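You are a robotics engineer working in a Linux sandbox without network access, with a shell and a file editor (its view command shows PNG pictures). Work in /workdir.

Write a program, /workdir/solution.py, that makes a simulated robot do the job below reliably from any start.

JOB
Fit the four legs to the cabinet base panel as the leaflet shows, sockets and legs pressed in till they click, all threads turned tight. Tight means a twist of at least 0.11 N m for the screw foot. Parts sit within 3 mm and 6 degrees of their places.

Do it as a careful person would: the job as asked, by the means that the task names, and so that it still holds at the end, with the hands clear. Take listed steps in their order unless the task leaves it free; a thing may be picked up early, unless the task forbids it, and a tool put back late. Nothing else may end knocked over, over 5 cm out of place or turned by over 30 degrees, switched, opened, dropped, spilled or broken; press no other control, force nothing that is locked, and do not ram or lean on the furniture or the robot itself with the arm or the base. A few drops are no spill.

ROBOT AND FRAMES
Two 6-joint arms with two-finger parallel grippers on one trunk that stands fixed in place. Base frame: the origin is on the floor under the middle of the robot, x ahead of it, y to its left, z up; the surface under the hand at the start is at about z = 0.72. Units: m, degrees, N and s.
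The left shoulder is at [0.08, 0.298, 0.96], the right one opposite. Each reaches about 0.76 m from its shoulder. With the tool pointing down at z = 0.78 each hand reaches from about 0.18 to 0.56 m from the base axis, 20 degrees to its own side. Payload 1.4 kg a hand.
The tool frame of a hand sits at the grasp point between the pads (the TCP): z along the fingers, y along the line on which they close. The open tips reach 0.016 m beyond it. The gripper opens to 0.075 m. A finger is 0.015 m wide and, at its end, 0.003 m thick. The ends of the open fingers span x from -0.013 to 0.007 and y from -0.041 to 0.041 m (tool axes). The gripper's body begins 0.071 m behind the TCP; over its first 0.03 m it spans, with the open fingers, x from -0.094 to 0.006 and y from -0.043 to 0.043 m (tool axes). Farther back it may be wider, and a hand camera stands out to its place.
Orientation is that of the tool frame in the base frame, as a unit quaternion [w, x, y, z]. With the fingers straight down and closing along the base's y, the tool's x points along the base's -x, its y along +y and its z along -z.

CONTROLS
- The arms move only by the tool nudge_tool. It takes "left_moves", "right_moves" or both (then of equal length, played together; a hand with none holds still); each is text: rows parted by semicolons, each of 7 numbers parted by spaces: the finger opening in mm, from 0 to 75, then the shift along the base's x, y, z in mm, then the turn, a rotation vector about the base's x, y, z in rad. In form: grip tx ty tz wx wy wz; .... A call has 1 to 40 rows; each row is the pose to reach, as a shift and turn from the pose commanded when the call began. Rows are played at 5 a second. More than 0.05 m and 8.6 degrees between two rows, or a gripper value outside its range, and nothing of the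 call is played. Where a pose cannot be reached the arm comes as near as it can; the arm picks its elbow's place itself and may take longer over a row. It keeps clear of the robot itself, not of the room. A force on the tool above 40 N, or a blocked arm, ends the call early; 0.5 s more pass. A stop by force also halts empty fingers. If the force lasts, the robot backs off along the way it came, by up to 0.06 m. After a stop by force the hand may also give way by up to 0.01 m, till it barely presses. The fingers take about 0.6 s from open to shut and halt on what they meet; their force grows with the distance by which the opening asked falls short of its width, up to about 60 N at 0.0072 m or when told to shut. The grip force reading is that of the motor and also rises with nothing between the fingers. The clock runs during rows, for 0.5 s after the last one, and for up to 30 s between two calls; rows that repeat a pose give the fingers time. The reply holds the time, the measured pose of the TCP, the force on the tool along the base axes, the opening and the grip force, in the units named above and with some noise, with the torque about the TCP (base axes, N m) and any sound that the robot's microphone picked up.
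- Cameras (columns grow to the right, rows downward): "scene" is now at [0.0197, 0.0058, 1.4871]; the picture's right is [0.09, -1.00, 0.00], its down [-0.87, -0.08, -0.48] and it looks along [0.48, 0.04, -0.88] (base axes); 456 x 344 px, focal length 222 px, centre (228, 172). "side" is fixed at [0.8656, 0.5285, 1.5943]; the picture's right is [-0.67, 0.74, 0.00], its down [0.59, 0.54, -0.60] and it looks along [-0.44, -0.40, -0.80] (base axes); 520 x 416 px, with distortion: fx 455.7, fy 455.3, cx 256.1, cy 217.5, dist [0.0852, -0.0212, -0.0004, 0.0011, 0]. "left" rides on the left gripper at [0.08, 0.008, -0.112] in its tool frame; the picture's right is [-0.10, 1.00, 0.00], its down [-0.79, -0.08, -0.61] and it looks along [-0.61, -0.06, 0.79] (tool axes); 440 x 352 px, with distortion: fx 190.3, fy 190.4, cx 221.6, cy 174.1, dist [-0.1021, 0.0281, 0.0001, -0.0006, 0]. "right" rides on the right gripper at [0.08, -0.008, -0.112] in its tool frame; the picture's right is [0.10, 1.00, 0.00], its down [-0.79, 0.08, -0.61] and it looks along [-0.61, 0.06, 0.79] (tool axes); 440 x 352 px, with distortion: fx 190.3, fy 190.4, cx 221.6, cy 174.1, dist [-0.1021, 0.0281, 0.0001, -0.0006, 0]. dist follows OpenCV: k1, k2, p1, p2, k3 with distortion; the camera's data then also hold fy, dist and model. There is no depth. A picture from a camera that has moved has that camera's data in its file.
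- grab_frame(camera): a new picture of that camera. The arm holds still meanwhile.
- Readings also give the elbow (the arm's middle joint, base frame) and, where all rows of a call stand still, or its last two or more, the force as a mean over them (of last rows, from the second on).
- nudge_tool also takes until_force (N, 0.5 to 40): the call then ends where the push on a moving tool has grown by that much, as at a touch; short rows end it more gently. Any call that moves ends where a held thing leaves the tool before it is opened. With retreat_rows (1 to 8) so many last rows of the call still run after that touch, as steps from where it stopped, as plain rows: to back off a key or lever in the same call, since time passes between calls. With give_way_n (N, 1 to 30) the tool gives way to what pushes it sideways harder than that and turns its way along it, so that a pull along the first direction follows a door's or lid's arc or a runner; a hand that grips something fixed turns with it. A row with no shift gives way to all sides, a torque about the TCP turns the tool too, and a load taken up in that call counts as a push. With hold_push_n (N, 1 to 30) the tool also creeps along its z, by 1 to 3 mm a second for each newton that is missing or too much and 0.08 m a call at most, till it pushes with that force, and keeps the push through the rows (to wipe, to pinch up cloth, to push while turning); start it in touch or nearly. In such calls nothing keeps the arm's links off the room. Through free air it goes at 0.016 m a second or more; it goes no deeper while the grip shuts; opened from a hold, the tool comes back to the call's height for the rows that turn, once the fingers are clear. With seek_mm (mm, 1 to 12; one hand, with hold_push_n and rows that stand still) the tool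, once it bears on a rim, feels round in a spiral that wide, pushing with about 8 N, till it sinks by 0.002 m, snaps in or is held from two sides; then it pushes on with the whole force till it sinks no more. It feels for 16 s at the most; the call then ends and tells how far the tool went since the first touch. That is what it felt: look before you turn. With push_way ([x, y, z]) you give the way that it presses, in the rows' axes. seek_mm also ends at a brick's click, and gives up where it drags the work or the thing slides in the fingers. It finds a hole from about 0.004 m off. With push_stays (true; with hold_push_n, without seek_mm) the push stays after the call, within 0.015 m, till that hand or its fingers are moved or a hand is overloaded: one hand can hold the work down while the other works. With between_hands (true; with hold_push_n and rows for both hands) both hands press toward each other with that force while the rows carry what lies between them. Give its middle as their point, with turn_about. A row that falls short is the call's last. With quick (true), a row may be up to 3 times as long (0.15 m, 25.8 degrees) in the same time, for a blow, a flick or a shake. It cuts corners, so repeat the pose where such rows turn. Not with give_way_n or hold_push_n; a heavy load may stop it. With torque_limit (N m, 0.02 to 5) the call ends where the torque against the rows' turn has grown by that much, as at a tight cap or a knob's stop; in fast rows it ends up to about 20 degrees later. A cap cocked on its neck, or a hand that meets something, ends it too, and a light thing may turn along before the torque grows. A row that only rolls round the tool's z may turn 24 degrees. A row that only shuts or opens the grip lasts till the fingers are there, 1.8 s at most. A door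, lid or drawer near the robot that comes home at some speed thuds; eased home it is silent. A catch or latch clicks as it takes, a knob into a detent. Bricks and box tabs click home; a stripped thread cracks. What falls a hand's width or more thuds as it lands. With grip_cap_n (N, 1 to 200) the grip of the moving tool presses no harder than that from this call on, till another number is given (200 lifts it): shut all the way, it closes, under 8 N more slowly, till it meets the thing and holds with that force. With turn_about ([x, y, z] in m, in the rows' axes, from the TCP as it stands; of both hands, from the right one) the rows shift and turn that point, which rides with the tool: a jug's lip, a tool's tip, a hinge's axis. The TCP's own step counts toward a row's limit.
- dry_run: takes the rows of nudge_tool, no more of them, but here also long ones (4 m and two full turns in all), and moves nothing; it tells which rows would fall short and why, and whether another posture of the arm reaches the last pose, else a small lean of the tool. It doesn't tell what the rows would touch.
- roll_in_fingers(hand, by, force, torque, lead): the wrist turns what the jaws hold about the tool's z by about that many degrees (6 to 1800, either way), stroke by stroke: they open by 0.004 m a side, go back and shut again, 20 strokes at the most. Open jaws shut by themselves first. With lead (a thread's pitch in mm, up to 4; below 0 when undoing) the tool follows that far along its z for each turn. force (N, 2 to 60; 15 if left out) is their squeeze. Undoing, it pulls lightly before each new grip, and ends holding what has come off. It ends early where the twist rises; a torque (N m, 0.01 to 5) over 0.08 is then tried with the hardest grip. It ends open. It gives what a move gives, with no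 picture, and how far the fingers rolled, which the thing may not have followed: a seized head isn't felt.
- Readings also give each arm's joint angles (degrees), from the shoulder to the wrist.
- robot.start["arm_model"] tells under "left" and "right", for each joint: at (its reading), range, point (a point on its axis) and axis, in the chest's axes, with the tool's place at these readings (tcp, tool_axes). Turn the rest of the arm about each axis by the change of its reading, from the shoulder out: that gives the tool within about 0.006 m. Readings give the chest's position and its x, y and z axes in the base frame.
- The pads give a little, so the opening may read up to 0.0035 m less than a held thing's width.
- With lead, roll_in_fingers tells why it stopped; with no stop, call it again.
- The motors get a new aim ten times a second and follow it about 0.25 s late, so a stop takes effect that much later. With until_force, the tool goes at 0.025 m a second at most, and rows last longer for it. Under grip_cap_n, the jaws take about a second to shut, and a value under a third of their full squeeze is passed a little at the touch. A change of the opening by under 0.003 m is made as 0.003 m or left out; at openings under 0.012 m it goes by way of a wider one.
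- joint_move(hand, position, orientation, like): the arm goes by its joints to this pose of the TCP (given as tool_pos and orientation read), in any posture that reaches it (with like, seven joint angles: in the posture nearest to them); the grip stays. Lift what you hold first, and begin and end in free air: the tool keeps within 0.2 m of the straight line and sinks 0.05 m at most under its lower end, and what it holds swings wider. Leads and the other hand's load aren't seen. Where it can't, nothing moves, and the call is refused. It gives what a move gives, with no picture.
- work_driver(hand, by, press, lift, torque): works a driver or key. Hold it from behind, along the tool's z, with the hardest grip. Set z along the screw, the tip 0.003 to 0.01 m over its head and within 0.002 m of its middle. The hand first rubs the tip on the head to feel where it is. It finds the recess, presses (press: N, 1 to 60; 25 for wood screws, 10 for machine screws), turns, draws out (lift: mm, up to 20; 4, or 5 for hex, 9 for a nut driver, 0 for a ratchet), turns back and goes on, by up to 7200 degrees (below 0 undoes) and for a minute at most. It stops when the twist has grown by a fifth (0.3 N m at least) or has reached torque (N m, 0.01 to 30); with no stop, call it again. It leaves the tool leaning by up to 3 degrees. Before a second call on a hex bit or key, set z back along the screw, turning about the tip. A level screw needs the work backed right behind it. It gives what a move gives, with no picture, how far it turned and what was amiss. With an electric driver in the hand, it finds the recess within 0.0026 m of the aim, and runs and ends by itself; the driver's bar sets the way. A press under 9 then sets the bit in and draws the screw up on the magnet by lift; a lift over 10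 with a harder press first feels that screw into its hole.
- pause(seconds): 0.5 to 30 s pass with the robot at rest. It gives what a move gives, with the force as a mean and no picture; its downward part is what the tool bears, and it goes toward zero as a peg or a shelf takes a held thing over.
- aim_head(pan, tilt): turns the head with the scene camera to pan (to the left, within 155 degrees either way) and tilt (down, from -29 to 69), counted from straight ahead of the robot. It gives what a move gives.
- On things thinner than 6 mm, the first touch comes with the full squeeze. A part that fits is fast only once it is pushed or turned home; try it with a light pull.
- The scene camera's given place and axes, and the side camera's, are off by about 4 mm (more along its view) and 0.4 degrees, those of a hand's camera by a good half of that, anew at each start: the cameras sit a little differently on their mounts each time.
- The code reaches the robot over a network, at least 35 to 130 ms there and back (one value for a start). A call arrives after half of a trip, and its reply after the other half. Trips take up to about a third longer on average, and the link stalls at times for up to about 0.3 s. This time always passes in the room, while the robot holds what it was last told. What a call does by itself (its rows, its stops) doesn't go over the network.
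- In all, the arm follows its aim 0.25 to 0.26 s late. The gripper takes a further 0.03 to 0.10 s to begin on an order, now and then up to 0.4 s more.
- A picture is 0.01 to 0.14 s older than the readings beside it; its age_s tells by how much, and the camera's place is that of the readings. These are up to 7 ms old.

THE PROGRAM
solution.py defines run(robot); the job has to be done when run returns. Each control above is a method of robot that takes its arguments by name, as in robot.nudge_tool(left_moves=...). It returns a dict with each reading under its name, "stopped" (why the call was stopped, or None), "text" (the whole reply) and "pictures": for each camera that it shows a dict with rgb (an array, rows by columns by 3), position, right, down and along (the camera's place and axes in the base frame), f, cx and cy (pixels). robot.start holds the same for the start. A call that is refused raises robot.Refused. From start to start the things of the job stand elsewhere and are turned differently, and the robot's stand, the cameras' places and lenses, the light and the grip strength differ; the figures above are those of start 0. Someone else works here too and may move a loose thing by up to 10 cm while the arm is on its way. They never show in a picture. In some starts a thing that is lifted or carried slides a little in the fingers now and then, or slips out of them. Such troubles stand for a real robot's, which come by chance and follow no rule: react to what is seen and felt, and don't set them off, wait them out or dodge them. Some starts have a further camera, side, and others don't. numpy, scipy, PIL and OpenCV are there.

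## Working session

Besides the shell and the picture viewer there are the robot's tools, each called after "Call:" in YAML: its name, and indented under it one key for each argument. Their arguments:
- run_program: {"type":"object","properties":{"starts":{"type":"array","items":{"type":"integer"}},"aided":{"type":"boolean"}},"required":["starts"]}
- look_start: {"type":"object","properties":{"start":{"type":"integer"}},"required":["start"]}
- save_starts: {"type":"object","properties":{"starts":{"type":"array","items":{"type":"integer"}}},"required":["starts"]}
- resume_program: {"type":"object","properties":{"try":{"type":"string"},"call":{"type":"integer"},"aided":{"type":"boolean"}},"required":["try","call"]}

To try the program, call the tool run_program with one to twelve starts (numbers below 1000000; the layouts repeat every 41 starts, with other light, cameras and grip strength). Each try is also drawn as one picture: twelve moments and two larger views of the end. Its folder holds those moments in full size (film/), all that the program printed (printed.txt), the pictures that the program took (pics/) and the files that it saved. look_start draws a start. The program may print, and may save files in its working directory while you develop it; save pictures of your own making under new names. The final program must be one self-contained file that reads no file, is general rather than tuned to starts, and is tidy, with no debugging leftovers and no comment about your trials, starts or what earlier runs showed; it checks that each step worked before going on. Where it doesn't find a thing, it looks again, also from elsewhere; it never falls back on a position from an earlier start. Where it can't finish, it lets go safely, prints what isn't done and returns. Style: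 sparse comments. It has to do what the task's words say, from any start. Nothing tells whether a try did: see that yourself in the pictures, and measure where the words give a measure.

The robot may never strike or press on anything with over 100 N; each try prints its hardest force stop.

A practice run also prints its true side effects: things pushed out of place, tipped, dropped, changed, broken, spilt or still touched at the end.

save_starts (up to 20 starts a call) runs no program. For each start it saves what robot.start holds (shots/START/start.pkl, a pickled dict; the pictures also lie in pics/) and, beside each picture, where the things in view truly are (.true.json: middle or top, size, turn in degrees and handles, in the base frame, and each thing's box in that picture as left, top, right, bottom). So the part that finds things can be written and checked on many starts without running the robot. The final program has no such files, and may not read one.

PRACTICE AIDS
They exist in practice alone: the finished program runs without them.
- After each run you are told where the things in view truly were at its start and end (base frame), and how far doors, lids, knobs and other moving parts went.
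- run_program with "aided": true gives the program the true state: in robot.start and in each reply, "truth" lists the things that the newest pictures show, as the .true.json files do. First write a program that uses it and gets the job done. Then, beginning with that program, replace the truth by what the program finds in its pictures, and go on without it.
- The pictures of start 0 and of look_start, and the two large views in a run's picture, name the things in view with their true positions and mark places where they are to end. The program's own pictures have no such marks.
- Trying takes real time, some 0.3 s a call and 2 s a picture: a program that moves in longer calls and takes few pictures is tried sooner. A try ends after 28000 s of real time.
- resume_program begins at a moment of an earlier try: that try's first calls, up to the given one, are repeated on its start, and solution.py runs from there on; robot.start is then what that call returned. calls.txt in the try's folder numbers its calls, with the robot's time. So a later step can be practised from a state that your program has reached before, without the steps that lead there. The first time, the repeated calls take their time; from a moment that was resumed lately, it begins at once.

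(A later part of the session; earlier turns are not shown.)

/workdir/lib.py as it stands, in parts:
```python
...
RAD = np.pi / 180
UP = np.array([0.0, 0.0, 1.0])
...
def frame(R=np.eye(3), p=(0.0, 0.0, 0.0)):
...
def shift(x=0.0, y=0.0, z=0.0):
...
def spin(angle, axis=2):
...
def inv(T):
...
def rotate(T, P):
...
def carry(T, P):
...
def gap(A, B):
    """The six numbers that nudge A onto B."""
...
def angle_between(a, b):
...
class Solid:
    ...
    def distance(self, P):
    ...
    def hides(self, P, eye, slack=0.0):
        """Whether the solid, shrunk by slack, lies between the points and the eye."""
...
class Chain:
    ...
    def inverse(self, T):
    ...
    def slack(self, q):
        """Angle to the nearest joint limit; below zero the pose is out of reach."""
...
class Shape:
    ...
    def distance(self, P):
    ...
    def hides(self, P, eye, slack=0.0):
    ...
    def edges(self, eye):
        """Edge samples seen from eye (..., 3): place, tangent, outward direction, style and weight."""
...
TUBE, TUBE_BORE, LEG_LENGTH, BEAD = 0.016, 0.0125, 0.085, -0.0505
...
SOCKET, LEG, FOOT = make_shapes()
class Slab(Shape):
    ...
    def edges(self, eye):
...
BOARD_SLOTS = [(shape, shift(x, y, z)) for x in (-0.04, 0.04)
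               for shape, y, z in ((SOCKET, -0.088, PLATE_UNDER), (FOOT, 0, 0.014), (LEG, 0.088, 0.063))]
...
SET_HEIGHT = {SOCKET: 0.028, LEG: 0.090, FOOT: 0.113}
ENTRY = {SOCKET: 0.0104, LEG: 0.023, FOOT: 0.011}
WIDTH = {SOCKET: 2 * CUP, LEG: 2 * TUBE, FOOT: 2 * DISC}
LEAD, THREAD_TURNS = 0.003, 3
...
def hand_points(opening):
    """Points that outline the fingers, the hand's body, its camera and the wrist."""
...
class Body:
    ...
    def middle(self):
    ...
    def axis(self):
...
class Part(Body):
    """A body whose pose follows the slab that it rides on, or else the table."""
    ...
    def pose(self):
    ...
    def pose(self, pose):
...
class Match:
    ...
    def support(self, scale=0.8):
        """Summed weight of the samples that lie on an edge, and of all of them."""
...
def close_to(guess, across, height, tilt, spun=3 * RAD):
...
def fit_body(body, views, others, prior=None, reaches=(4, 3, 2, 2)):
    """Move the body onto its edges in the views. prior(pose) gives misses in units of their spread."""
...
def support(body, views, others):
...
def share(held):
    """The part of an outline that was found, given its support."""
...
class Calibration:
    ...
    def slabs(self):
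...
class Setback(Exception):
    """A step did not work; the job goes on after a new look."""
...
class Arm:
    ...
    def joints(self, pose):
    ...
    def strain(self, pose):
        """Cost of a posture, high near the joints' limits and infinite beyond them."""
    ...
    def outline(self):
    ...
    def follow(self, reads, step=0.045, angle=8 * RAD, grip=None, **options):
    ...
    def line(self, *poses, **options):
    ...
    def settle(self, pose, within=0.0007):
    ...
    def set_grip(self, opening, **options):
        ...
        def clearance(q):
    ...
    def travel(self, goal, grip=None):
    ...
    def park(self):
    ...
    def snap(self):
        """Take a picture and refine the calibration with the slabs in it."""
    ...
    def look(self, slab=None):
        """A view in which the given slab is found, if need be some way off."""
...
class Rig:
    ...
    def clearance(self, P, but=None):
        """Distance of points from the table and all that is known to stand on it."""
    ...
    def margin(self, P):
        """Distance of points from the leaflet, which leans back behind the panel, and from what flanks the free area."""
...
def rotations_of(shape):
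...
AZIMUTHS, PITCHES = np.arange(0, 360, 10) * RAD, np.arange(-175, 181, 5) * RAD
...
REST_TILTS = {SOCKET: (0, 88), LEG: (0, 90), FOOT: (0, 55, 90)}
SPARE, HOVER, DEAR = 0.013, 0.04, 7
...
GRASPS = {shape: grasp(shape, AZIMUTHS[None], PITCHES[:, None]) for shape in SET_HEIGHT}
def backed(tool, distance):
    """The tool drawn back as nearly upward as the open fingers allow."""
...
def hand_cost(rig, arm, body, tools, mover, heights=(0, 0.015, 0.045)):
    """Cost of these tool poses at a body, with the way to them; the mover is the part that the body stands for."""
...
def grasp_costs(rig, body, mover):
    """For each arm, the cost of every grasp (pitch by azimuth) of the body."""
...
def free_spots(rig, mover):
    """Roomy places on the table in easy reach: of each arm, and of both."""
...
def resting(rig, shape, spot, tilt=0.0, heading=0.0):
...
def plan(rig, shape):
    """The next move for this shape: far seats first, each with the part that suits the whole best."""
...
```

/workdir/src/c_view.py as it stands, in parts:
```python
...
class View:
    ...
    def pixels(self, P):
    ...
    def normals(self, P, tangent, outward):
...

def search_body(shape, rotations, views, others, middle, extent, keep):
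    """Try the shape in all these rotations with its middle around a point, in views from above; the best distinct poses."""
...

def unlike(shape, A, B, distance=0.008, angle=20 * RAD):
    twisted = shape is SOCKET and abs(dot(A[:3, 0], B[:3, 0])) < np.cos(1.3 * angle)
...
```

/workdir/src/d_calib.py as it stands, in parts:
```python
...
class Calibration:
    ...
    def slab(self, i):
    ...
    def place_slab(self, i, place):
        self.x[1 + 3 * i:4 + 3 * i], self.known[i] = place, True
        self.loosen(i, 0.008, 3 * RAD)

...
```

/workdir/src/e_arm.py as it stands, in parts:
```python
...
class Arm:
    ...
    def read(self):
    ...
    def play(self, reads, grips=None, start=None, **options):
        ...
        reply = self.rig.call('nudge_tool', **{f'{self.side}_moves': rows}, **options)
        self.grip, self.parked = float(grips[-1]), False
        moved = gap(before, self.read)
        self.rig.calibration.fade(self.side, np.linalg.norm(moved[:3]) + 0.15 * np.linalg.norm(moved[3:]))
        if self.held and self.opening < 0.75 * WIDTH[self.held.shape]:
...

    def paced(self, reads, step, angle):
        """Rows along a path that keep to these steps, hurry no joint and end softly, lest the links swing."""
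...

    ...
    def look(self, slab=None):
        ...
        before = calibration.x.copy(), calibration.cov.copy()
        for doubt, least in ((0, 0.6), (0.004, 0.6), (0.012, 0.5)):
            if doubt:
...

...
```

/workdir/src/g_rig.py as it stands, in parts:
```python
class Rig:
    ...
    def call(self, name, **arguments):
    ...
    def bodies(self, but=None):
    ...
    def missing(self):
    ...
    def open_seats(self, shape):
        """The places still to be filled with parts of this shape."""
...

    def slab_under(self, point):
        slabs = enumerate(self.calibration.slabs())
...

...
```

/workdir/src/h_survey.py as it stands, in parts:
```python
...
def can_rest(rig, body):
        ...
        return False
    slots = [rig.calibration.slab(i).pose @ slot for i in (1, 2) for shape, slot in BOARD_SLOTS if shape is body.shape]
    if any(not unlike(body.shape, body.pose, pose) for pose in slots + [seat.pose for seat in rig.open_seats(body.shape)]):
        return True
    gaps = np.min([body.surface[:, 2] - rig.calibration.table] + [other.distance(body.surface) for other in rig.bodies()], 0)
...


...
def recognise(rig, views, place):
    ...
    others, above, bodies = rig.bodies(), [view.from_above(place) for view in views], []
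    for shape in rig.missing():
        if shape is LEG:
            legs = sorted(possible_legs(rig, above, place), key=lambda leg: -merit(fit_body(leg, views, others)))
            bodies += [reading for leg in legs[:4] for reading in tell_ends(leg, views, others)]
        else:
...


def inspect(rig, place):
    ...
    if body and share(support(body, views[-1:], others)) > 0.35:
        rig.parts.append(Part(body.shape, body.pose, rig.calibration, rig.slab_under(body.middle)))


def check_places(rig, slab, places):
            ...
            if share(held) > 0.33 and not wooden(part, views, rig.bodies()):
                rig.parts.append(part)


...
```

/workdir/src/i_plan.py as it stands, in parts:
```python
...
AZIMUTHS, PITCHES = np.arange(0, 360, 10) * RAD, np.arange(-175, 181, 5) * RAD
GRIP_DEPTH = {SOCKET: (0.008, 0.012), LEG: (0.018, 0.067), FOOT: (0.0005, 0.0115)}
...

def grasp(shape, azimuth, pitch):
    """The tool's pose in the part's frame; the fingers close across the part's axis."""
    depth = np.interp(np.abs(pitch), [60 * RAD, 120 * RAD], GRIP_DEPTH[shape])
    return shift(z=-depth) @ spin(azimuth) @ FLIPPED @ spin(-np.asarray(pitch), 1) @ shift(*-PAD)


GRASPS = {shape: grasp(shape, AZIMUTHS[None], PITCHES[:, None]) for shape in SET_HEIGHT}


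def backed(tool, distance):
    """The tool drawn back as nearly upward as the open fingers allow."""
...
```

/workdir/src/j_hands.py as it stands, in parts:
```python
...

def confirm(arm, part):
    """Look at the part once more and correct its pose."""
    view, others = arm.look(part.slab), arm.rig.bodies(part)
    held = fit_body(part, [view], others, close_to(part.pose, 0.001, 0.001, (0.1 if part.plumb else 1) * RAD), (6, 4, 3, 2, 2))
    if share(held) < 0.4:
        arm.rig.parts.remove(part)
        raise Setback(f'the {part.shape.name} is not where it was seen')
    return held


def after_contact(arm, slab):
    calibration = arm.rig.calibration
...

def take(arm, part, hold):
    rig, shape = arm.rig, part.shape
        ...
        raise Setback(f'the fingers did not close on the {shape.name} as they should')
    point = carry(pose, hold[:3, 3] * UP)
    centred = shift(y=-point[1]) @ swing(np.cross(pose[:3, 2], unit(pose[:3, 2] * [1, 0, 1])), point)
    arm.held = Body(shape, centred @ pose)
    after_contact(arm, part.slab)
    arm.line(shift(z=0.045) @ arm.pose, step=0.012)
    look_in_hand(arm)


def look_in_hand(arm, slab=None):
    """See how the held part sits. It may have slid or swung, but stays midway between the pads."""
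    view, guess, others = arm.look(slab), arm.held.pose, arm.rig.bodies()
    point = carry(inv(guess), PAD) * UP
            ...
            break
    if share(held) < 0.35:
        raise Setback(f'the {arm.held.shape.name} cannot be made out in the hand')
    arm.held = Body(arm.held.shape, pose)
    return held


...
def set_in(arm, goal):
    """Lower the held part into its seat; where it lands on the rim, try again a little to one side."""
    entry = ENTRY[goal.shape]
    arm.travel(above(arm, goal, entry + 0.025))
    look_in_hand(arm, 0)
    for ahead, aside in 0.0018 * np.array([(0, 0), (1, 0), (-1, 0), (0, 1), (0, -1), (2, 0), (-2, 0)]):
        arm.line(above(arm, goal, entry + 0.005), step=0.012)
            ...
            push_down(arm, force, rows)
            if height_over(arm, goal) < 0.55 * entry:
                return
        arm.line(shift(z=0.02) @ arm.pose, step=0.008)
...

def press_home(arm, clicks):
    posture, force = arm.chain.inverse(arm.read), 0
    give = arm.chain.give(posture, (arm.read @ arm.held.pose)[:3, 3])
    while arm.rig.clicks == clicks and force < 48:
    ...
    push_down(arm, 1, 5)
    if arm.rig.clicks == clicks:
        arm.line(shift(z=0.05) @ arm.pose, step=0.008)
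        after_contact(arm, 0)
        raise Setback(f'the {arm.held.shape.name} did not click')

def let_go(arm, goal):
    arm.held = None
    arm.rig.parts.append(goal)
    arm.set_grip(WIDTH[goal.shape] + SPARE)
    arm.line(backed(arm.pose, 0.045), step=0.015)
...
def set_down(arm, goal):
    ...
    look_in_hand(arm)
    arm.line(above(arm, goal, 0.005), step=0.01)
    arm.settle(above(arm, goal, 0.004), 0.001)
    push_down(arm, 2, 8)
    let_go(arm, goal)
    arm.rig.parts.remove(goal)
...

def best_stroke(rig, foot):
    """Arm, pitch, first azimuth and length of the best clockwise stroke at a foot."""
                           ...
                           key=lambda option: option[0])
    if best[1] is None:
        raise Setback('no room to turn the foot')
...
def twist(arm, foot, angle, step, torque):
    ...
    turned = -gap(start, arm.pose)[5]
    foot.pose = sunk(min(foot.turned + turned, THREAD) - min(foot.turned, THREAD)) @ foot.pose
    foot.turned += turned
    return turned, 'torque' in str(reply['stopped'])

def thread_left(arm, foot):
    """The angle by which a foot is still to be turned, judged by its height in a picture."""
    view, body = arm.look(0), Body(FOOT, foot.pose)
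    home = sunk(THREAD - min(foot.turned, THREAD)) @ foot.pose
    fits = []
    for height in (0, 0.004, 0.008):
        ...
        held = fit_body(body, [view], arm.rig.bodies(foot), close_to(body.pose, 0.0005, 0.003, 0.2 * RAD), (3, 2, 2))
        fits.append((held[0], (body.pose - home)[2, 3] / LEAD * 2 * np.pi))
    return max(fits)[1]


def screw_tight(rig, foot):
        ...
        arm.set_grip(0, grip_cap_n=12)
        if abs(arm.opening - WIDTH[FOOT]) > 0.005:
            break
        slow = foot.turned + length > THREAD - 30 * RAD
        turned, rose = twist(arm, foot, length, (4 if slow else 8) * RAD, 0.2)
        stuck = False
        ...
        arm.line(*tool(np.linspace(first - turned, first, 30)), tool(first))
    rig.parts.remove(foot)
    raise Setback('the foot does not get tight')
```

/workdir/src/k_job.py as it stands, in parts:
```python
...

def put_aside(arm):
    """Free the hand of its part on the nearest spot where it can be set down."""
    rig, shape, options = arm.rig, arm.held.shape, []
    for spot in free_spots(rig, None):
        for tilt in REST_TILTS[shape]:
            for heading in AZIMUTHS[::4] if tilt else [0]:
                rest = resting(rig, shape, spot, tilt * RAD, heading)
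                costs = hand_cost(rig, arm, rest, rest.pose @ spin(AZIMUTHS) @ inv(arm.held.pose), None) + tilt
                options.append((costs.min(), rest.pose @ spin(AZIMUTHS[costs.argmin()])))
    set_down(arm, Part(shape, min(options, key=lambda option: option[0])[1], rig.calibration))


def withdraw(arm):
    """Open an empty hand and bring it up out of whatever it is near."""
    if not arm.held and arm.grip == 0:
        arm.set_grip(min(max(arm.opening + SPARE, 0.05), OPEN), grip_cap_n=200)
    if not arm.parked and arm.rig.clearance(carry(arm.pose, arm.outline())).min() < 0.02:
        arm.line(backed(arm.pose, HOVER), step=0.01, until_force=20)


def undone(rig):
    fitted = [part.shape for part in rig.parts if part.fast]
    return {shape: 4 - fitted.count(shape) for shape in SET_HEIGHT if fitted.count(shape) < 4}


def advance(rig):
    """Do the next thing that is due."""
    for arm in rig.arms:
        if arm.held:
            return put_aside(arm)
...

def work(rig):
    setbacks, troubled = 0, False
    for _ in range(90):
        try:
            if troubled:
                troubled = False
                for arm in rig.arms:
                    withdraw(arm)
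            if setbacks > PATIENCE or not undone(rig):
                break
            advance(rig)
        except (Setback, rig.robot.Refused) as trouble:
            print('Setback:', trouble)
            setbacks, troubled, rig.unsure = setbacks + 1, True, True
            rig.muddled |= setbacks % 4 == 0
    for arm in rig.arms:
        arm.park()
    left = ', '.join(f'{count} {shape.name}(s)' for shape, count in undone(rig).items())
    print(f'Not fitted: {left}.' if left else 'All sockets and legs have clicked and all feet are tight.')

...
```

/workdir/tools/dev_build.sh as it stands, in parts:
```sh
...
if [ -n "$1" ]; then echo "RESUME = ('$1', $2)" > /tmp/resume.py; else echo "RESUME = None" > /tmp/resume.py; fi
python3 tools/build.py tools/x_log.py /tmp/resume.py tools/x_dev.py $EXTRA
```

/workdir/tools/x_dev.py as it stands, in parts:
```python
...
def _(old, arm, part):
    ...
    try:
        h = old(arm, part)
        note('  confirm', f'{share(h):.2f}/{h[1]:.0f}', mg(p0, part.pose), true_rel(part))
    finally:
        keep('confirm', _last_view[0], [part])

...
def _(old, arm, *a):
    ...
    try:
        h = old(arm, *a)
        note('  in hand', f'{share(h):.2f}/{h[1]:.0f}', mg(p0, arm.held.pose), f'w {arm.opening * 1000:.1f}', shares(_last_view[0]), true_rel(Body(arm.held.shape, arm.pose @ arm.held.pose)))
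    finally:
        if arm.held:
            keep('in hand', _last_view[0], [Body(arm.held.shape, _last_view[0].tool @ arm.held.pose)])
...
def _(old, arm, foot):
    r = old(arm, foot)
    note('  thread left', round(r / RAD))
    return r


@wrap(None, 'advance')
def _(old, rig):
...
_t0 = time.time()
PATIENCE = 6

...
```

View /workdir/v/b.png

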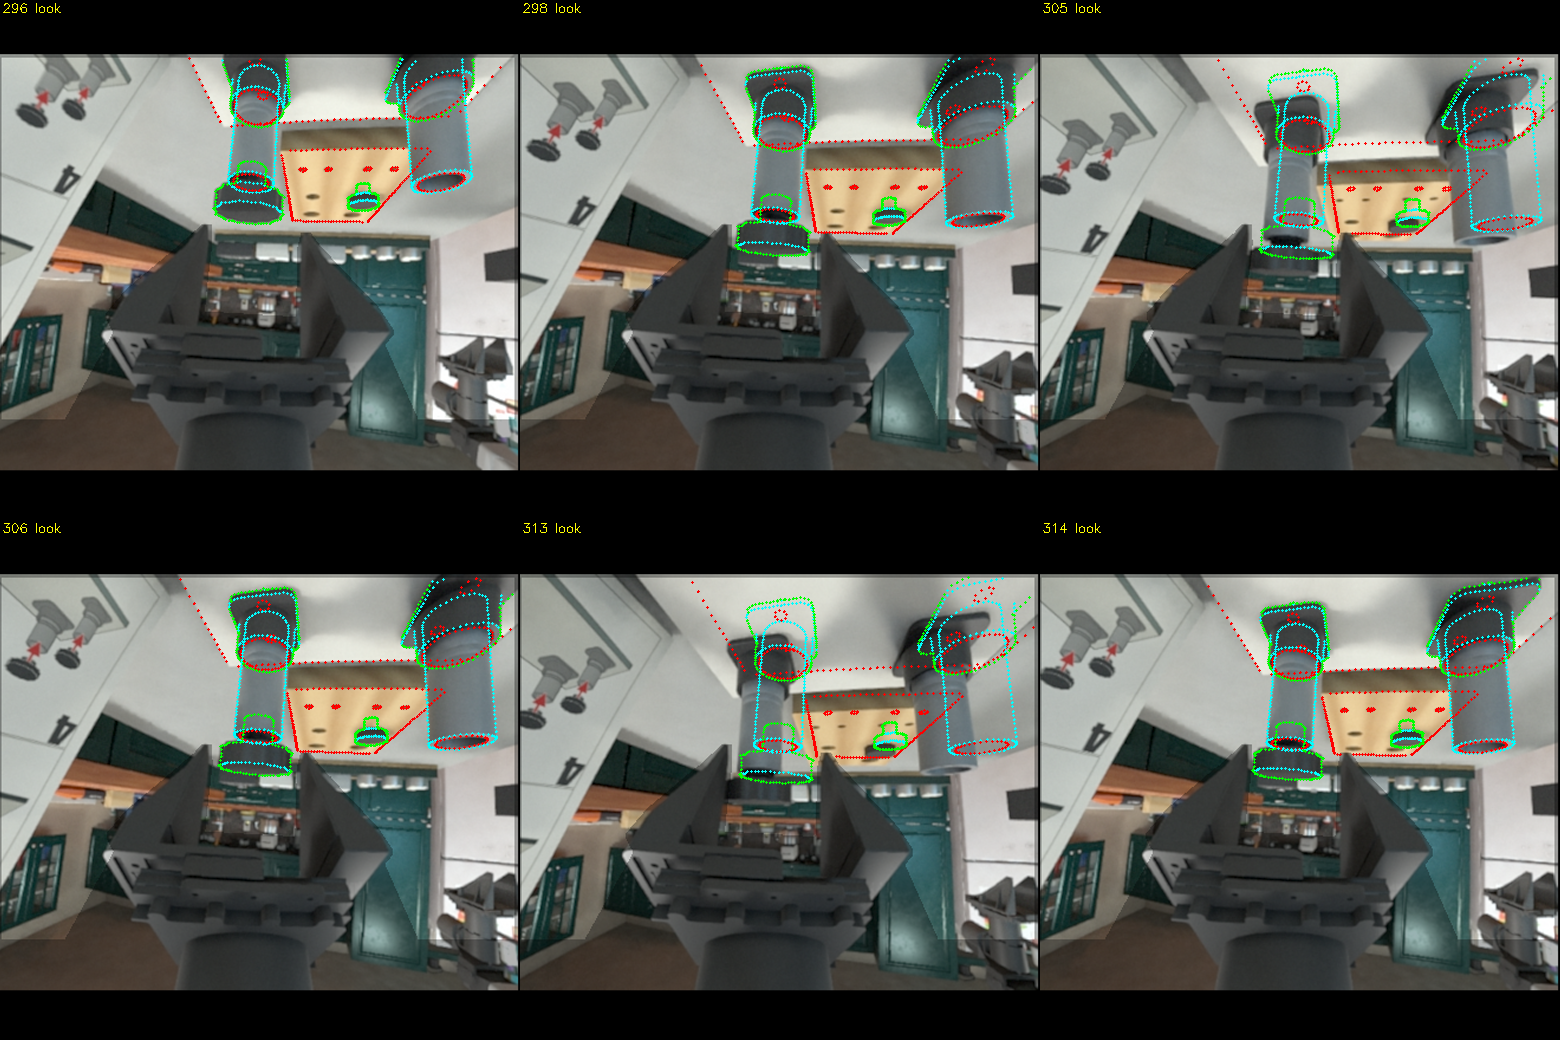

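View /workdir/v/a.png

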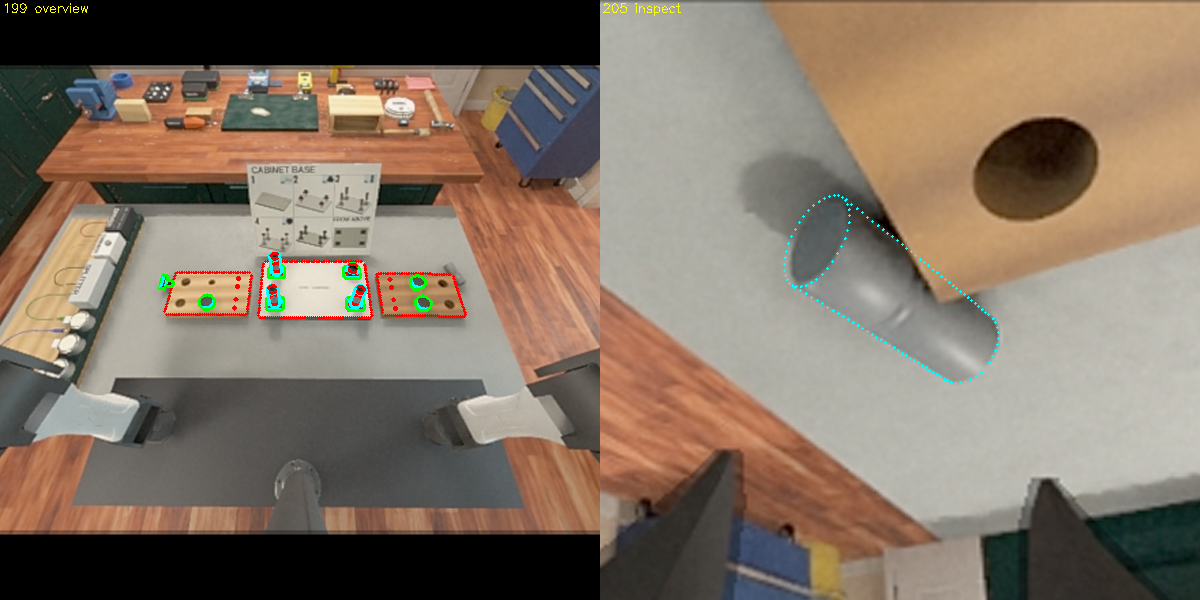

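```bash
cd /workdir; python3 tools/show.py 020_start140 383,387,392,394,551,557 .07 390 ; cd tools; cat > t41.py <<'E'
from cases import *
rig=state('020_start161',205); cal=rig.calibration
leg=[p for p in rig.parts if p.shape is LEG and p.seat is None][0]
print(rig.area,[ (s.middle.round(3),np.arctan2(s.pose[1,0],s.pose[0,0])/RAD) for s in cal.slabs()]); print(leg.middle,leg.axis)
arm=rig.arms[1]; tools=leg.pose@GRASPS[LEG]
tilt=angle_between(tools[...,:3,2],-UP); st=arm.strain(tools); ok=(tilt<62*RAD)&np.isfinite(st); print(ok.sum())
for i in np.unique(np.argwhere(ok)[:,0]):
    out=[]
    for j in np.flatnonzero(ok[i]):
        P=carry(tools[i,j],hand_points(.045)); out.append((round(rig.clearance(P,leg).min()*1000,1),round(rig.margin(P).min()*1000),round(tilt[i,j]/RAD),round(st[i,j],1),round(float(arm.strain(backed(tools[i,j],.045))),1)))
    print(round(PITCHES[i]/RAD),[float(x) for x in max(out)],end=' | ')
c=grasp_costs(rig,leg,leg); print(c.min(),np.isfinite(c).sum())
E
python3 t41.py
```

```text
Traceback (most recent call last):
  File "/workdir/tools/t41.py", line 3, in <module>
    leg=[p for p in rig.parts if p.shape is LEG and p.seat is None][0]
        ~~~~~~~~~~~~~~~~~~~~~~~~~~~~~~~~~~~~~~~~~~~~~~~~~~~~~~~~~~~^^^
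IndexError: list index out of range
```

View /workdir/v/a.png

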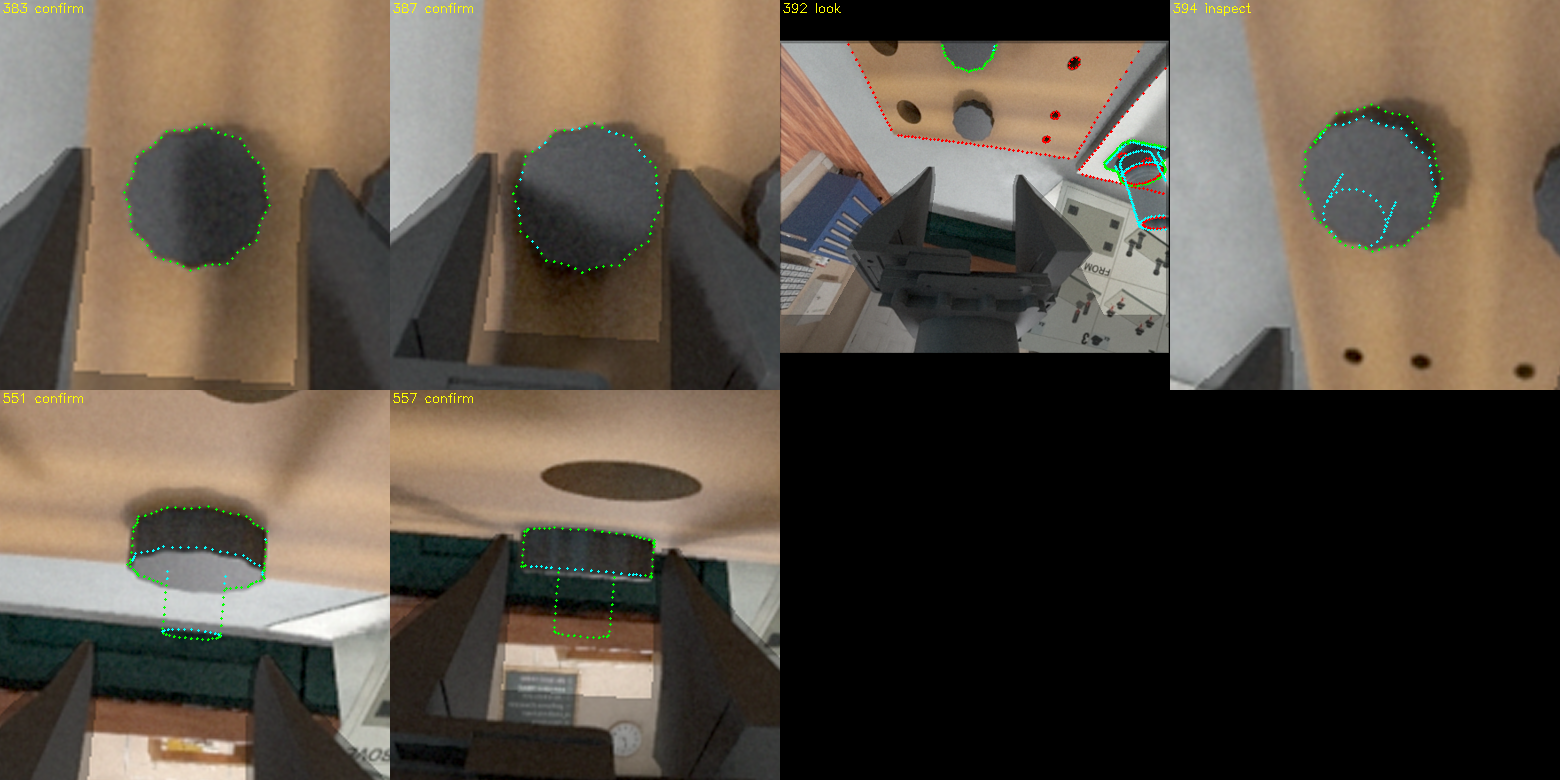

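```bash
cd /workdir/tools; sed -i "s/state('020_start161',205)/state('020_start161',196)/" t41.py; ls ../runs/020_start161/state*; python3 t41.py
```

```text
../runs/020_start161/state_0.pkl
../runs/020_start161/state_107.pkl
../runs/020_start161/state_129.pkl
../runs/020_start161/state_153.pkl
../runs/020_start161/state_174.pkl
../runs/020_start161/state_196.pkl
../runs/020_start161/state_197.pkl
../runs/020_start161/state_205.pkl
../runs/020_start161/state_213.pkl
../runs/020_start161/state_221.pkl
../runs/020_start161/state_244.pkl
../runs/020_start161/state_252.pkl
../runs/020_start161/state_260.pkl
../runs/020_start161/state_38.pkl
../runs/020_start161/state_59.pkl
../runs/020_start161/state_81.pkl
[[ 0.64 -0.77  0.96]
 [ 0.42  0.91  0.86]
 [ 0.01  1.    0.62]
 [-0.17  0.99  0.57]
 [-0.38 -0.93  0.5 ]
 [ 0.01 -1.    0.64]] [(array([ 0.49, -0.05,  0.73]), np.float64(89.96746519714878)), (array([0.47, 0.29, 0.73]), np.float64(-0.1162455267584588)), (array([ 0.47, -0.39,  0.73]), np.float64(-179.99348855846884))]
[ 0.55 -0.54  0.74] [0.95 0.31 0.  ]
90
80 [-10.4, 25.0, 52.0, 0.3, 0.0] | 85 [-7.8, 47.0, 31.0, 0.9, 0.3] | 90 [-11.2, 22.0, 61.0, 0.0, 0.0] | 95 [-11.0, 67.0, 22.0, 0.1, 0.0] | 100 [-8.4, 50.0, 15.0, 0.2, 0.1] | 105 [-7.4, 30.0, 15.0, 0.6, 2.4] | 110 [-7.7, 25.0, 20.0, 0.1, 0.1] | 115 [-6.0, 7.0, 26.0, 0.5, inf] | 120 [-4.5, 6.0, 31.0, 0.1, 0.3] | 125 [-3.7, -2.0, 39.0, 1.6, inf] | 130 [-3.7, 1.0, 44.0, 0.2, 2.3] | 135 [-3.6, 2.0, 48.0, 0.0, 0.2] | 140 [-3.6, 0.0, 53.0, 0.0, 0.0] | 145 [-10.0, 12.0, 55.0, 0.0, 0.0] | 150 [-23.0, 12.0, 60.0, 0.0, 0.0] | inf 0
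```

```bash
cd /workdir; cp -r src bak/src_0640; grep -h "thread left" runs/0*/dev.txt | awk '{print $NF}' | sort -n | tr '\n' ' '; echo; grep -h -B1 "thread left" runs/0*/dev.txt | grep twist | awk '{print $4}' | sort -n | tr '\n' ' '; echo; grep -h "STROKE" runs/01[6-9]*/dev.txt runs/020*/dev.txt | sed -E 's/^[0-9]+ [0-9]+s STROKE //' | tr -d '[].' | awk '{print $2"/"$4}' | sort | uniq -c | sort -rn | awk '{printf "%s×%s ",$2,$1}'; python3 - <<'E'
from lib import *
for s in (SOCKET,LEG,FOOT):
    R=rotations_of(s); poses=frame(R,np.zeros(3))
    w=s.edges(carry(inv(poses),np.array([0.05,0,.2])))[4]
    print(s.name,w.shape,(w>0).sum(1).max(),(w>0).sum(1).max()*.6/w.shape[1])
E
```

```text
-96 -95 -95 -80 -79 -68 -56 -55 -55 -54 -48 -46 -40 -40 -40 -39 -34 -34 -33 -32 -32 -30 -29 -28 -26 -25 -23 -20 -19 -16 -13 -12 -11 -11 -10 -7 -4 -1 19 31 
1078 1080 1080 1080 1080 1080 1080 1080 1081 1081 1081 1081 1081 1081 1081 1082 1082 1082 1082 1082 1082 1083 1083 1083 1083 1083 1083 1084 1084 1084 1085 1086 1087 1087 1088 1089 1094 1113 1120 1139 
0/160×17 40/130×3 10/160×3 5/160×2 45/95×2 45/85×2 40/135×2 15/160×2 50/85×1 45/120×1 45/105×1 40/145×1 40/125×1 35/135×1 25/155×1 25/150×1 15/155×1 socket (3456, 292) 217 0.4458904109589041
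leg (288, 174) 155 0.5344827586206896
foot (288, 176) 141 0.48068181818181815
```

```bash
cd /workdir; python3 - <<'E'
import re
def sub(f,a,b,n=1):
    s=open(f).read(); assert s.count(a)>=1,(f,a); open(f,'w').write(s.replace(a,b,n))

# ---- search in chunks
s=open('src/c_view.py').read()
a=s.index('def search_body'); b=s.index('def unlike')
s=s[:a]+'''def edge_scores(shape, poses, view, others, middle, places):
    """How well each pose fits the edges in a view from above, when its middle is slid to each of the places."""
    slide = np.round((view.pixels(places) - view.pixels(middle)) / 2).astype(int)
    low, size = slide.min(0), np.ptp(slide, axis=0) + 1
    edges = shape.edges(carry(inv(poses), view.eye))
    count = edges[-1].shape[1]
    best = np.argsort(-edges[-1] * (1 + np.arange(count) % 2), 1)[:, :count // 2]
    P, tangent, outward, style, weight = (a[np.arange(len(poses))[:, None], best] for a in edges)
    P = carry(poses, P)
    q, n = view.normals(P, rotate(poses, tangent), rotate(poses, outward))
    for body in others + view.held:
        if body.distance(middle) < 0.08:
            weight = weight * ~body.hides(P, view.eye, 0.004)
    heading = np.arctan2(n[..., 1], n[..., 0]) + np.pi * (style[..., 0] < 0)
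    kind = np.round(heading / (np.pi / 8)).astype(int) % 16 + 16 * ~style.any(-1)
    pad = 40 + int(np.abs(slide).max())
    windows = np.lib.stride_tricks.sliding_window_view(np.pad(view.maps, ((0, 0), (pad, pad), (pad, pad))), size[::-1], (1, 2))
    at = np.clip(np.round(q / 2).astype(int) + low + pad, 0, np.array(windows.shape[2:0:-1]) - 1)
    index = (slide[:, 1] - low[1]) * size[0] + slide[:, 0] - low[0]
    return np.array([(w @ windows[kind[i], at[i, :, 1], at[i, :, 0]].reshape(len(w), -1))[index]
                     for i, w in enumerate(weight.astype(np.float32))])


def search_body(shape, rotations, views, others, middle, extent, keep):
    """Try the shape in all these rotations with its middle around a point; the best distinct poses."""
    steps = [np.arange(-e, e + 1e-6, 0.002) for e in extent]
    places = middle + np.stack(np.meshgrid(*steps), -1).reshape(-1, 3)
    poses, scores = frame(rotations, middle - rotations @ shape.middle), np.zeros(len(rotations))
    for batch in np.array_split(np.arange(len(poses)), len(poses) // 200 + 1):
        total = sum(edge_scores(shape, poses[batch], view, others, middle, places) for view in views)
        poses[batch, :3, 3] += places[total.argmax(1)] - middle
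        scores[batch] = total.max(1)
    found = []
    for i in np.argsort(-scores):
        if all(unlike(shape, poses[i], other.pose) for other in found):
            found.append(Body(shape, poses[i]))
        if len(found) == keep:
            break
    return found


'''+s[b:]
open('src/c_view.py','w').write(s)

# ---- rest after each move
sub('src/e_arm.py','''        self.grip, self.parked = float(grips[-1]), False
''','''        self.grip, self.parked = float(grips[-1]), False
        self.come_to_rest()
''')
sub('src/e_arm.py','''    def paced(self''','''    def come_to_rest(self):
        """Wait till the arm stands still: it swings on for a while, above all when stretched out."""
        stretched = self.chain.inverse(self.read)[2] < 55 * RAD
        for _ in range(5):
            before = self.read
            self.rig.call('pause', seconds=1 if stretched else 0.5)
            if np.linalg.norm(gap(before, self.read)[:3]) < 0.0004:
                break

    def paced(self''')
sub('src/e_arm.py','((0, 0.6), (0.004, 0.6), (0.012, 0.5))','((0, 0.6), (0.001, 0.6), (0.004, 0.6), (0.012, 0.5))')

# ---- rig
sub('src/g_rig.py','''    def slab_under(self''','''    def places(self, shape):
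        """Where a part of this shape may stand sunk in: the boards' slots and the open seats."""
        return [Part(shape, self.calibration.slab(i).pose @ slot, self.calibration, i)
                for i in (1, 2) for kind, slot in BOARD_SLOTS if kind is shape] + self.open_seats(shape)

    def seat_of(self, body):
        """The open seat that a body stands in, if any."""
        return next((seat for seat in self.open_seats(body.shape) if not unlike(body.shape, body.pose, seat.pose, 0.006)), None)

    def note(self, body):
        """Add a part that has been seen. A foot in its leg only wants turning."""
        seat = self.seat_of(body) if body.shape is FOOT else None
        self.parts.append(seat or Part(body.shape, body.pose, self.calibration, self.slab_under(body.middle)))

    def slab_under(self''')
sub('src/d_calib.py','''        self.x[1 + 3 * i:4 + 3 * i], self.known[i] = place, True
''','''        if i == 0 and self.known[0]:
            place[2] += np.pi * round((self.x[3] - place[2]) / np.pi)
        self.x[1 + 3 * i:4 + 3 * i], self.known[i] = place, True
''')

# ---- survey
sub('src/h_survey.py','''    slots = [rig.calibration.slab(i).pose @ slot for i in (1, 2) for shape, slot in BOARD_SLOTS if shape is body.shape]
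    if any(not unlike(body.shape, body.pose, pose) for pose in slots + [seat.pose for seat in rig.open_seats(body.shape)]):
''','''    if any(not unlike(body.shape, body.pose, place.pose) for place in rig.places(body.shape)):
''')
sub('src/h_survey.py','''    for shape in rig.missing():
        if shape is LEG:
''','''    for shape in rig.missing():
        bodies += [Body(shape, sunk_in.pose) for sunk_in in rig.places(shape) if sunk_in.distance(place) < 0.02]
        if shape is LEG:
''')
sub('src/h_survey.py','''        rig.parts.append(Part(body.shape, body.pose, rig.calibration, rig.slab_under(body.middle)))
''','''        rig.note(body)
''')
sub('src/h_survey.py','''                rig.parts.append(part)
''','''                rig.note(part)
''')

# ---- plan: lying legs may be taken by either end
sub('src/i_plan.py','''def grasp(shape, azimuth, pitch):
    """The tool's pose in the part's frame; the fingers close across the part's axis."""
    depth = np.interp(np.abs(pitch), [60 * RAD, 120 * RAD], GRIP_DEPTH[shape])
''','''def grasp(shape, azimuth, pitch, depth=None):
    """The tool's pose in the part's frame; the fingers close across the part's axis."""
    depth = depth or np.interp(np.abs(pitch), [60 * RAD, 120 * RAD], GRIP_DEPTH[shape])
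''')
sub('src/i_plan.py','''GRASPS = {shape: grasp(shape, AZIMUTHS[None], PITCHES[:, None]) for shape in SET_HEIGHT}
''','''GRASPS = {shape: grasp(shape, AZIMUTHS[None], PITCHES[:, None]) for shape in SET_HEIGHT}
CROSSWISE = PITCHES[np.abs(np.cos(PITCHES)) < 0.6][::2, None]
GRASPS[LEG] = np.vstack([GRASPS[LEG]] + [grasp(LEG, AZIMUTHS[None], CROSSWISE, depth) for depth in (0.01, LEG_LENGTH - 0.01)])
''')
E
cd tools; python3 build.py >/dev/null 2>&1; cd ..; python3 tools/build.py; cd tools; python3 t41.py | tail -c 100
```

```text
3.6, 0.0, 53.0, 0.0, 0.0] | 145 [-10.0, 12.0, 55.0, 0.0, 0.0] | 150 [-23.0, 12.0, 60.0, 0.0, 0.0] | Traceback (most recent call last):
  File "/workdir/tools/t41.py", line 11, in <module>
    print(round(PITCHES[i]/RAD),[float(x) for x in max(out)],end=' | ')
                ~~~~~~~^^^
IndexError: index 82 is out of bounds for axis 0 with size 72
```

```bash
cd /workdir; python3 - <<'E'
def sub(f,a,b,n=1):
    s=open(f).read(); assert s.count(a)>=1,(f,a); open(f,'w').write(s.replace(a,b,n))
sub('src/g_rig.py','''    def seat_of(self, body):
        """The open seat that a body stands in, if any."""
        return next((seat for seat in self.open_seats(body.shape) if not unlike(body.shape, body.pose, seat.pose, 0.006)), None)

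    def note(self, body):
        """Add a part that has been seen. A foot in its leg only wants turning."""
        seat = self.seat_of(body) if body.shape is FOOT else None
        self.parts.append(seat or Part(body.shape, body.pose, self.calibration, self.slab_under(body.middle)))
''','''    def place_of(self, body):
        return next((place for place in self.places(body.shape) if not unlike(body.shape, body.pose, place.pose, 0.011)), None)
''')
sub('src/h_survey.py','''        rig.note(body)
''','''        rig.parts.append(Part(body.shape, body.pose, rig.calibration, rig.slab_under(body.middle)))
''')
sub('src/h_survey.py','rig.note(part)','rig.parts.append(part)')
sub('src/h_survey.py','''    if any(not unlike(body.shape, body.pose, place.pose) for place in rig.places(body.shape)):
''','''    if rig.place_of(body):
''')

f='src/j_hands.py'
s=open(f).read()
a=s.index('def confirm'); b=s.index('def after_contact')
s=s[:a]+'''def confirm(arm, part):
    """Look at the part once more. Corrects its pose and tells whether it is still there."""
    view, body = arm.look(part.slab), Body(part.shape, part.pose)
    prior = close_to(part.pose, 0.001, 0.001, (0.1 if part.plumb else 1) * RAD)
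    seen = share(fit_body(body, [view], arm.rig.bodies(part), prior, (6, 4, 3, 2, 2))) > 0.4
    if seen:
        part.pose = body.pose
    return seen


'''+s[b:]
a=s.index('def take'); b=s.index('    point = carry(pose, hold')
s=s[:a]+'''def comes_free(arm):
    """Pull the held part up a little. Where the panel comes along, put it back."""
    calibration, start, height = arm.rig.calibration, arm.read, arm.pose[2, 3]
    arm.follow([shift(z=0.015) @ start], step=0.003)
    before = calibration.x.copy(), calibration.cov.copy()
    if share(arm.snap().support.get(0, (20, 20))) > 0.5 and arm.pose[2, 3] > height + 0.009:
        return True
    calibration.x, calibration.cov = before
    arm.follow([start], step=0.003)
    return False


def take(arm, part, hold):
    rig, shape = arm.rig, part.shape
    arm.travel(backed(part.pose @ hold, HOVER), WIDTH[shape] + SPARE)
    if not confirm(arm, part):
        rig.parts.remove(part)
        raise Setback(f'the {shape.name} is not where it was seen')
    arm.line(backed(part.pose @ hold, 0.025), step=0.012)
    try:
        descend(arm, part.pose @ hold)
        confirm(arm, part)
    finally:
        rig.parts.remove(part)
    arm.settle(part.pose @ hold, 0.001)
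    pose = inv(arm.pose) @ part.pose
    arm.set_grip(0, grip_cap_n=200)
    if abs(arm.opening + 0.001 - WIDTH[shape]) > 0.004:
        raise Setback(f'the fingers did not close on the {shape.name} as they should')
'''+s[b:]
open(f,'w').write(s)
sub(f,'''    after_contact(arm, part.slab)
    arm.line(shift(z=0.045)''','''    after_contact(arm, part.slab)
    place = rig.place_of(part)
    if place and place.seat is not None and not comes_free(arm):
        let_go(arm, place)
        raise Setback(f'the {shape.name} is in its seat already')
    arm.line(shift(z=0.045)''')
sub(f,'''    """See how the held part sits. It may have slid or swung, but stays midway between the pads."""
''','''    """Tell whether the held part shows, and note how it sits: it may have slid or swung, but stays between the pads."""
''')
sub(f,'''    if share(held) < 0.35:
        raise Setback(f'the {arm.held.shape.name} cannot be made out in the hand')
    arm.held = Body(arm.held.shape, pose)
    return held
''','''    if share(held) > 0.35:
        arm.held = Body(arm.held.shape, pose)
    return share(held) > 0.35
''')
sub(f,'''    entry = ENTRY[goal.shape]
    arm.travel(above(arm, goal, entry + 0.025))
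    look_in_hand(arm, 0)
    for ahead''','''    entry, clicks = ENTRY[goal.shape], arm.rig.clicks
    arm.travel(above(arm, goal, entry + 0.025))
    if not look_in_hand(arm, 0):
        raise Setback(f'the {goal.shape.name} cannot be made out in the hand')
    for ahead''')
sub(f,'''            if height_over(arm, goal) < 0.55 * entry:
''','''            if height_over(arm, goal) < 0.55 * entry or arm.rig.clicks > clicks:
''')
sub(f,'''    if arm.rig.clicks == clicks:
        arm.line(shift(z=0.05) @ arm.pose, step=0.008)
        after_contact(arm, 0)
''','''    if arm.rig.clicks == clicks and comes_free(arm):
        arm.line(shift(z=0.035) @ arm.pose, step=0.008)
        after_contact(arm, 0)
''')
sub(f,'''    arm.held = None
    arm.rig.parts.append(goal)
''','''    arm.held, goal.fast = None, goal.seat is not None and goal.shape is not FOOT
    arm.rig.parts.append(goal)
''')
sub(f,'''        press_home(arm, clicks)
        goal.fast = True
''','''        press_home(arm, clicks)
''')
sub(f,'''    arm.line(above(arm, goal, 0.005), step=0.01)
    arm.settle(above(arm, goal, 0.004), 0.001)
    push_down(arm, 2, 8)
''','''    if not arm.line(above(arm, goal, 0.005), step=0.005, until_force=18)['stopped']:
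        arm.settle(above(arm, goal, 0.004), 0.001)
    push_down(arm, 2, 8)
''')
s=open(f).read()
a=s.index('def best_stroke'); b=s.index('    if best[1] is None')
s=s[:a]+'''def note_turn(foot, turned):
    foot.pose = sunk(min(turned, THREAD) - min(foot.turned, THREAD)) @ foot.pose
    foot.turned = turned


def best_stroke(rig, foot):
    """Arm, pitch, first azimuth and length of the best clockwise stroke at a foot."""
    step, best = 5 * RAD, (-np.inf, None)
    azimuths, pitches = np.arange(72) * step, np.arange(0, 56, 5) * RAD
    lowest = Body(FOOT, sunk(THREAD - min(foot.turned, THREAD)) @ foot.pose)
    for arm in rig.arms:
        tools = lowest.pose @ shift(z=-0.002) @ grasp(FOOT, azimuths[None], pitches[:, None])
        for pitch, costs in zip(pitches, hand_cost(rig, arm, lowest, tools, foot, (0, 0.012))):
            for low, count in ((low, count) for low in range(72) for count in range(6, 33)):
                worst = costs[np.arange(low, low + count + 1) % 72].max()
                worth = np.log(count) - 0.3 * worst - 1.5 * max(pitch - 42 * RAD, 0)
                if worst < DEAR and worth > best[0]:
                    best = worth, (arm, pitch, (low + count) * step, count * step)
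'''+s[b:]
open(f,'w').write(s)
sub(f,'''    foot.pose = sunk(min(foot.turned + turned, THREAD) - min(foot.turned, THREAD)) @ foot.pose
    foot.turned += turned
''','''    note_turn(foot, foot.turned + turned)
''')
sub(f,'''        fits.append((held[0], (body.pose - home)[2, 3] / LEAD * 2 * np.pi))
    return max(fits)[1]
''','''        fits.append((share(held), (body.pose - home)[2, 3] / LEAD * 2 * np.pi))
    if max(fits)[0] < 0.25:
        arm.rig.parts.remove(foot)
        raise Setback('the foot is not in its leg')
    return max(fits)[1]
''')
sub(f,'''    arm.look(0)
    descend(arm, tool(first))
''','''    seen = THREAD - thread_left(arm, foot)
    if abs(seen - foot.turned) > 240 * RAD:
        note_turn(foot, max(seen, 0))
    descend(arm, tool(first))
''')
sub(f,'''        if abs(arm.opening - WIDTH[FOOT]) > 0.005:
            break
''','''        if abs(arm.opening - WIDTH[FOOT]) > 0.005:
            arm.set_grip(opening)
            break
''')
sub(f,'''    rig.parts.remove(foot)
    raise Setback('the foot does not get tight')''','''    raise Setback('the foot does not get tight')''')

f='src/k_job.py'
s=open(f).read()
a=s.index('def put_aside'); b=s.index('def undone')
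s=s[:a]+'''def put_aside(arm):
    """Free the hand of its part on the nearest spot where it can be set down, or failing that right below."""
    rig, shape, options = arm.rig, arm.held.shape, []
    for spot in free_spots(rig, None):
        for tilt in REST_TILTS[shape]:
            for heading in AZIMUTHS[::4] if tilt else [0]:
                rest = resting(rig, shape, spot, tilt * RAD, heading)
                costs = hand_cost(rig, arm, rest, rest.pose @ spin(AZIMUTHS) @ inv(arm.held.pose), None) + tilt
                options.append((costs.min(), rest.pose @ spin(AZIMUTHS[costs.argmin()])))
    try:
        set_down(arm, Part(shape, min(options, key=lambda option: option[0])[1], rig.calibration))
    finally:
        arm.held = None


def withdraw(arm):
    """Lower anything that the fingers hold unawares till it rests, open them, and come up out of whatever is near."""
    if not arm.held and arm.grip == 0:
        for _ in range(3 if arm.opening > 0.003 else 0):
            height = arm.pose[2, 3]
            push_down(arm, 2, 25)
            if arm.pose[2, 3] > height - 0.05:
                break
        arm.set_grip(WIDTH[FOOT] + SPARE, grip_cap_n=200)
    if not arm.parked and arm.rig.clearance(carry(arm.pose, arm.outline())).min() < 0.02:
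        arm.line(backed(arm.pose, HOVER), step=0.01, until_force=20)


'''+s[b:]
a=s.index('def work'); b=s.index('    left = ')
s=s[:a]+'''def work(rig):
    setbacks, troubled = 0, False
    for step in range(100):
        try:
            if troubled:
                troubled = False
                for arm in rig.arms:
                    withdraw(arm)
            if (undone(rig) and setbacks < PATIENCE and step < 90) or any(arm.held for arm in rig.arms):
                advance(rig)
                continue
            for arm in rig.arms:
                arm.park()
            break
        except (Setback, rig.robot.Refused) as trouble:
            print('Setback:', trouble)
            setbacks, troubled, rig.unsure = setbacks + 1, True, True
            rig.muddled |= setbacks % 4 == 0
'''+s[b:]
open(f,'w').write(s)

f='tools/x_dev.py'
sub(f,'''    try:
        h = old(arm, part)
        note('  confirm', f'{share(h):.2f}/{h[1]:.0f}', mg(p0, part.pose), true_rel(part))
''','''    try:
        ok = old(arm, part)
        h = support(part, _last_view, arm.rig.bodies(part))
        note('  confirm', ok, f'{share(h):.2f}/{h[1]:.0f}', mg(p0, part.pose), true_rel(part))
        return ok
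''')
sub(f,'''        h = old(arm, *a)
        note('  in hand', ''','''        ok = old(arm, *a)
        h = support(Body(arm.held.shape, _last_view[0].tool @ arm.held.pose), _last_view, arm.rig.bodies())
        note('  in hand', ok, ''')
sub(f,'''true_rel(Body(arm.held.shape, arm.pose @ arm.held.pose)))
''','''true_rel(Body(arm.held.shape, arm.pose @ arm.held.pose)))
        return ok
''')
sub(f,'''    note('  thread left', round(r / RAD))
''','''    note('  thread left', round(r / RAD), f'{share(support(foot, _last_view, arm.rig.bodies(foot))):.2f}')
''')
sub(f,'''@wrap(None, 'advance')''','''@wrap(None, 'comes_free')
def _(old, arm):
    r = old(arm)
    note('  comes free', r, shares(_last_view[0]))
    return r


@wrap(None, 'advance')''')
sub(f,"PATIENCE = 6","PATIENCE = 8")
E
python3 tools/build.py; cd tools; cat > t42.py <<'E'
from cases import *
import re
for run in sorted(glob.glob('/workdir/runs/020*')):
    if not os.path.exists(run+'/dev.txt'): continue
    for l in open(run+'/dev.txt'):
        if 'STROKE' in l:
            n=int(l.split()[0]); rig=state(os.path.basename(run),n); foot=[p for p in rig.parts if p.seat is not None and not p.fast][0]
            t0=time.time(); arm,pitch,first,length=best_stroke(rig,foot)
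            T=foot.pose@grasp(FOOT,np.linspace(first-length,first,20),pitch); q=arm.joints(T)/RAD
            if foot.middle[0]>.5: print(run[-3:],foot.middle[:2].round(2),l.split('STROKE')[1].strip(),'->',arm.side,np.round(np.array([pitch,first,length])/RAD),'elbow',q[:,2].min().round(),'slack',(arm.chain.slack(q*RAD).min()/RAD).round(),f'{time.time()-t0:.1f}s')
rig=state('020_start161',196); m=plan(rig,LEG); print(m.cost,m.goal.seat,m.goal.middle,m.goal.axis,m.hold[:3,3])
E
python3 t42.py
```

```text
125 [ 0.55 -0.02] right [ 45. 440. 105.] -> right [ 40. 435.  90.] elbow 47.0 slack 8.0 0.3s
125 [ 0.55 -0.14] right [ 35. 445. 135.] -> right [ 40. 440. 125.] elbow 55.0 slack 16.0 0.3s
130 [0.55 0.09] left [ 40. 150. 145.] -> left [ 35. 140. 125.] elbow 54.0 slack 15.0 0.3s
130 [ 0.55 -0.17] right [ 15. 255. 160.] -> right [ 25. 250. 150.] elbow 51.0 slack 12.0 0.4s
135 [0.61 0.03] left [ 45. 355.  85.] -> left [ 45. 355.  85.] elbow 44.0 slack 5.0 0.3s
135 [ 0.61 -0.23] right [ 40. 410. 130.] -> right [ 40. 405. 115.] elbow 56.0 slack 17.0 0.3s
140 [0.6  0.03] left [ 45. 360.  95.] -> left [ 45. 355.  85.] elbow 51.0 slack 12.0 0.3s
143 [ 0.55 -0.02] right [ 40. 440. 130.] -> right [ 40. 435. 120.] elbow 52.0 slack 13.0 0.3s
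143 [ 0.53 -0.28] right [  0. 355. 160.] -> right [  5. 375. 160.] elbow 60.0 slack 21.0 0.4s
145 [ 0.54 -0.02] right [ 40. 445. 130.] -> right [ 40. 440. 120.] elbow 53.0 slack 14.0 0.3s
145 [ 0.54 -0.28] right [  5. 315. 160.] -> right [ 10. 350. 160.] elbow 57.0 slack 16.0 0.4s
152 [0.6  0.03] right [ 45. 405.  85.] -> right [ 45. 400.  75.] elbow 50.0 slack 11.0 0.3s
157 [ 0.54 -0.03] right [ 40. 445. 135.] -> right [ 40. 440. 125.] elbow 52.0 slack 13.0 0.4s
157 [ 0.55 -0.29] right [  5. 215. 160.] -> right [ 10. 250. 160.] elbow 58.0 slack 19.0 0.5s
4.372561593371029 None [0.26 0.04 0.74] [0.17 0.98 0.  ] [-0.    0.   -0.02]
```

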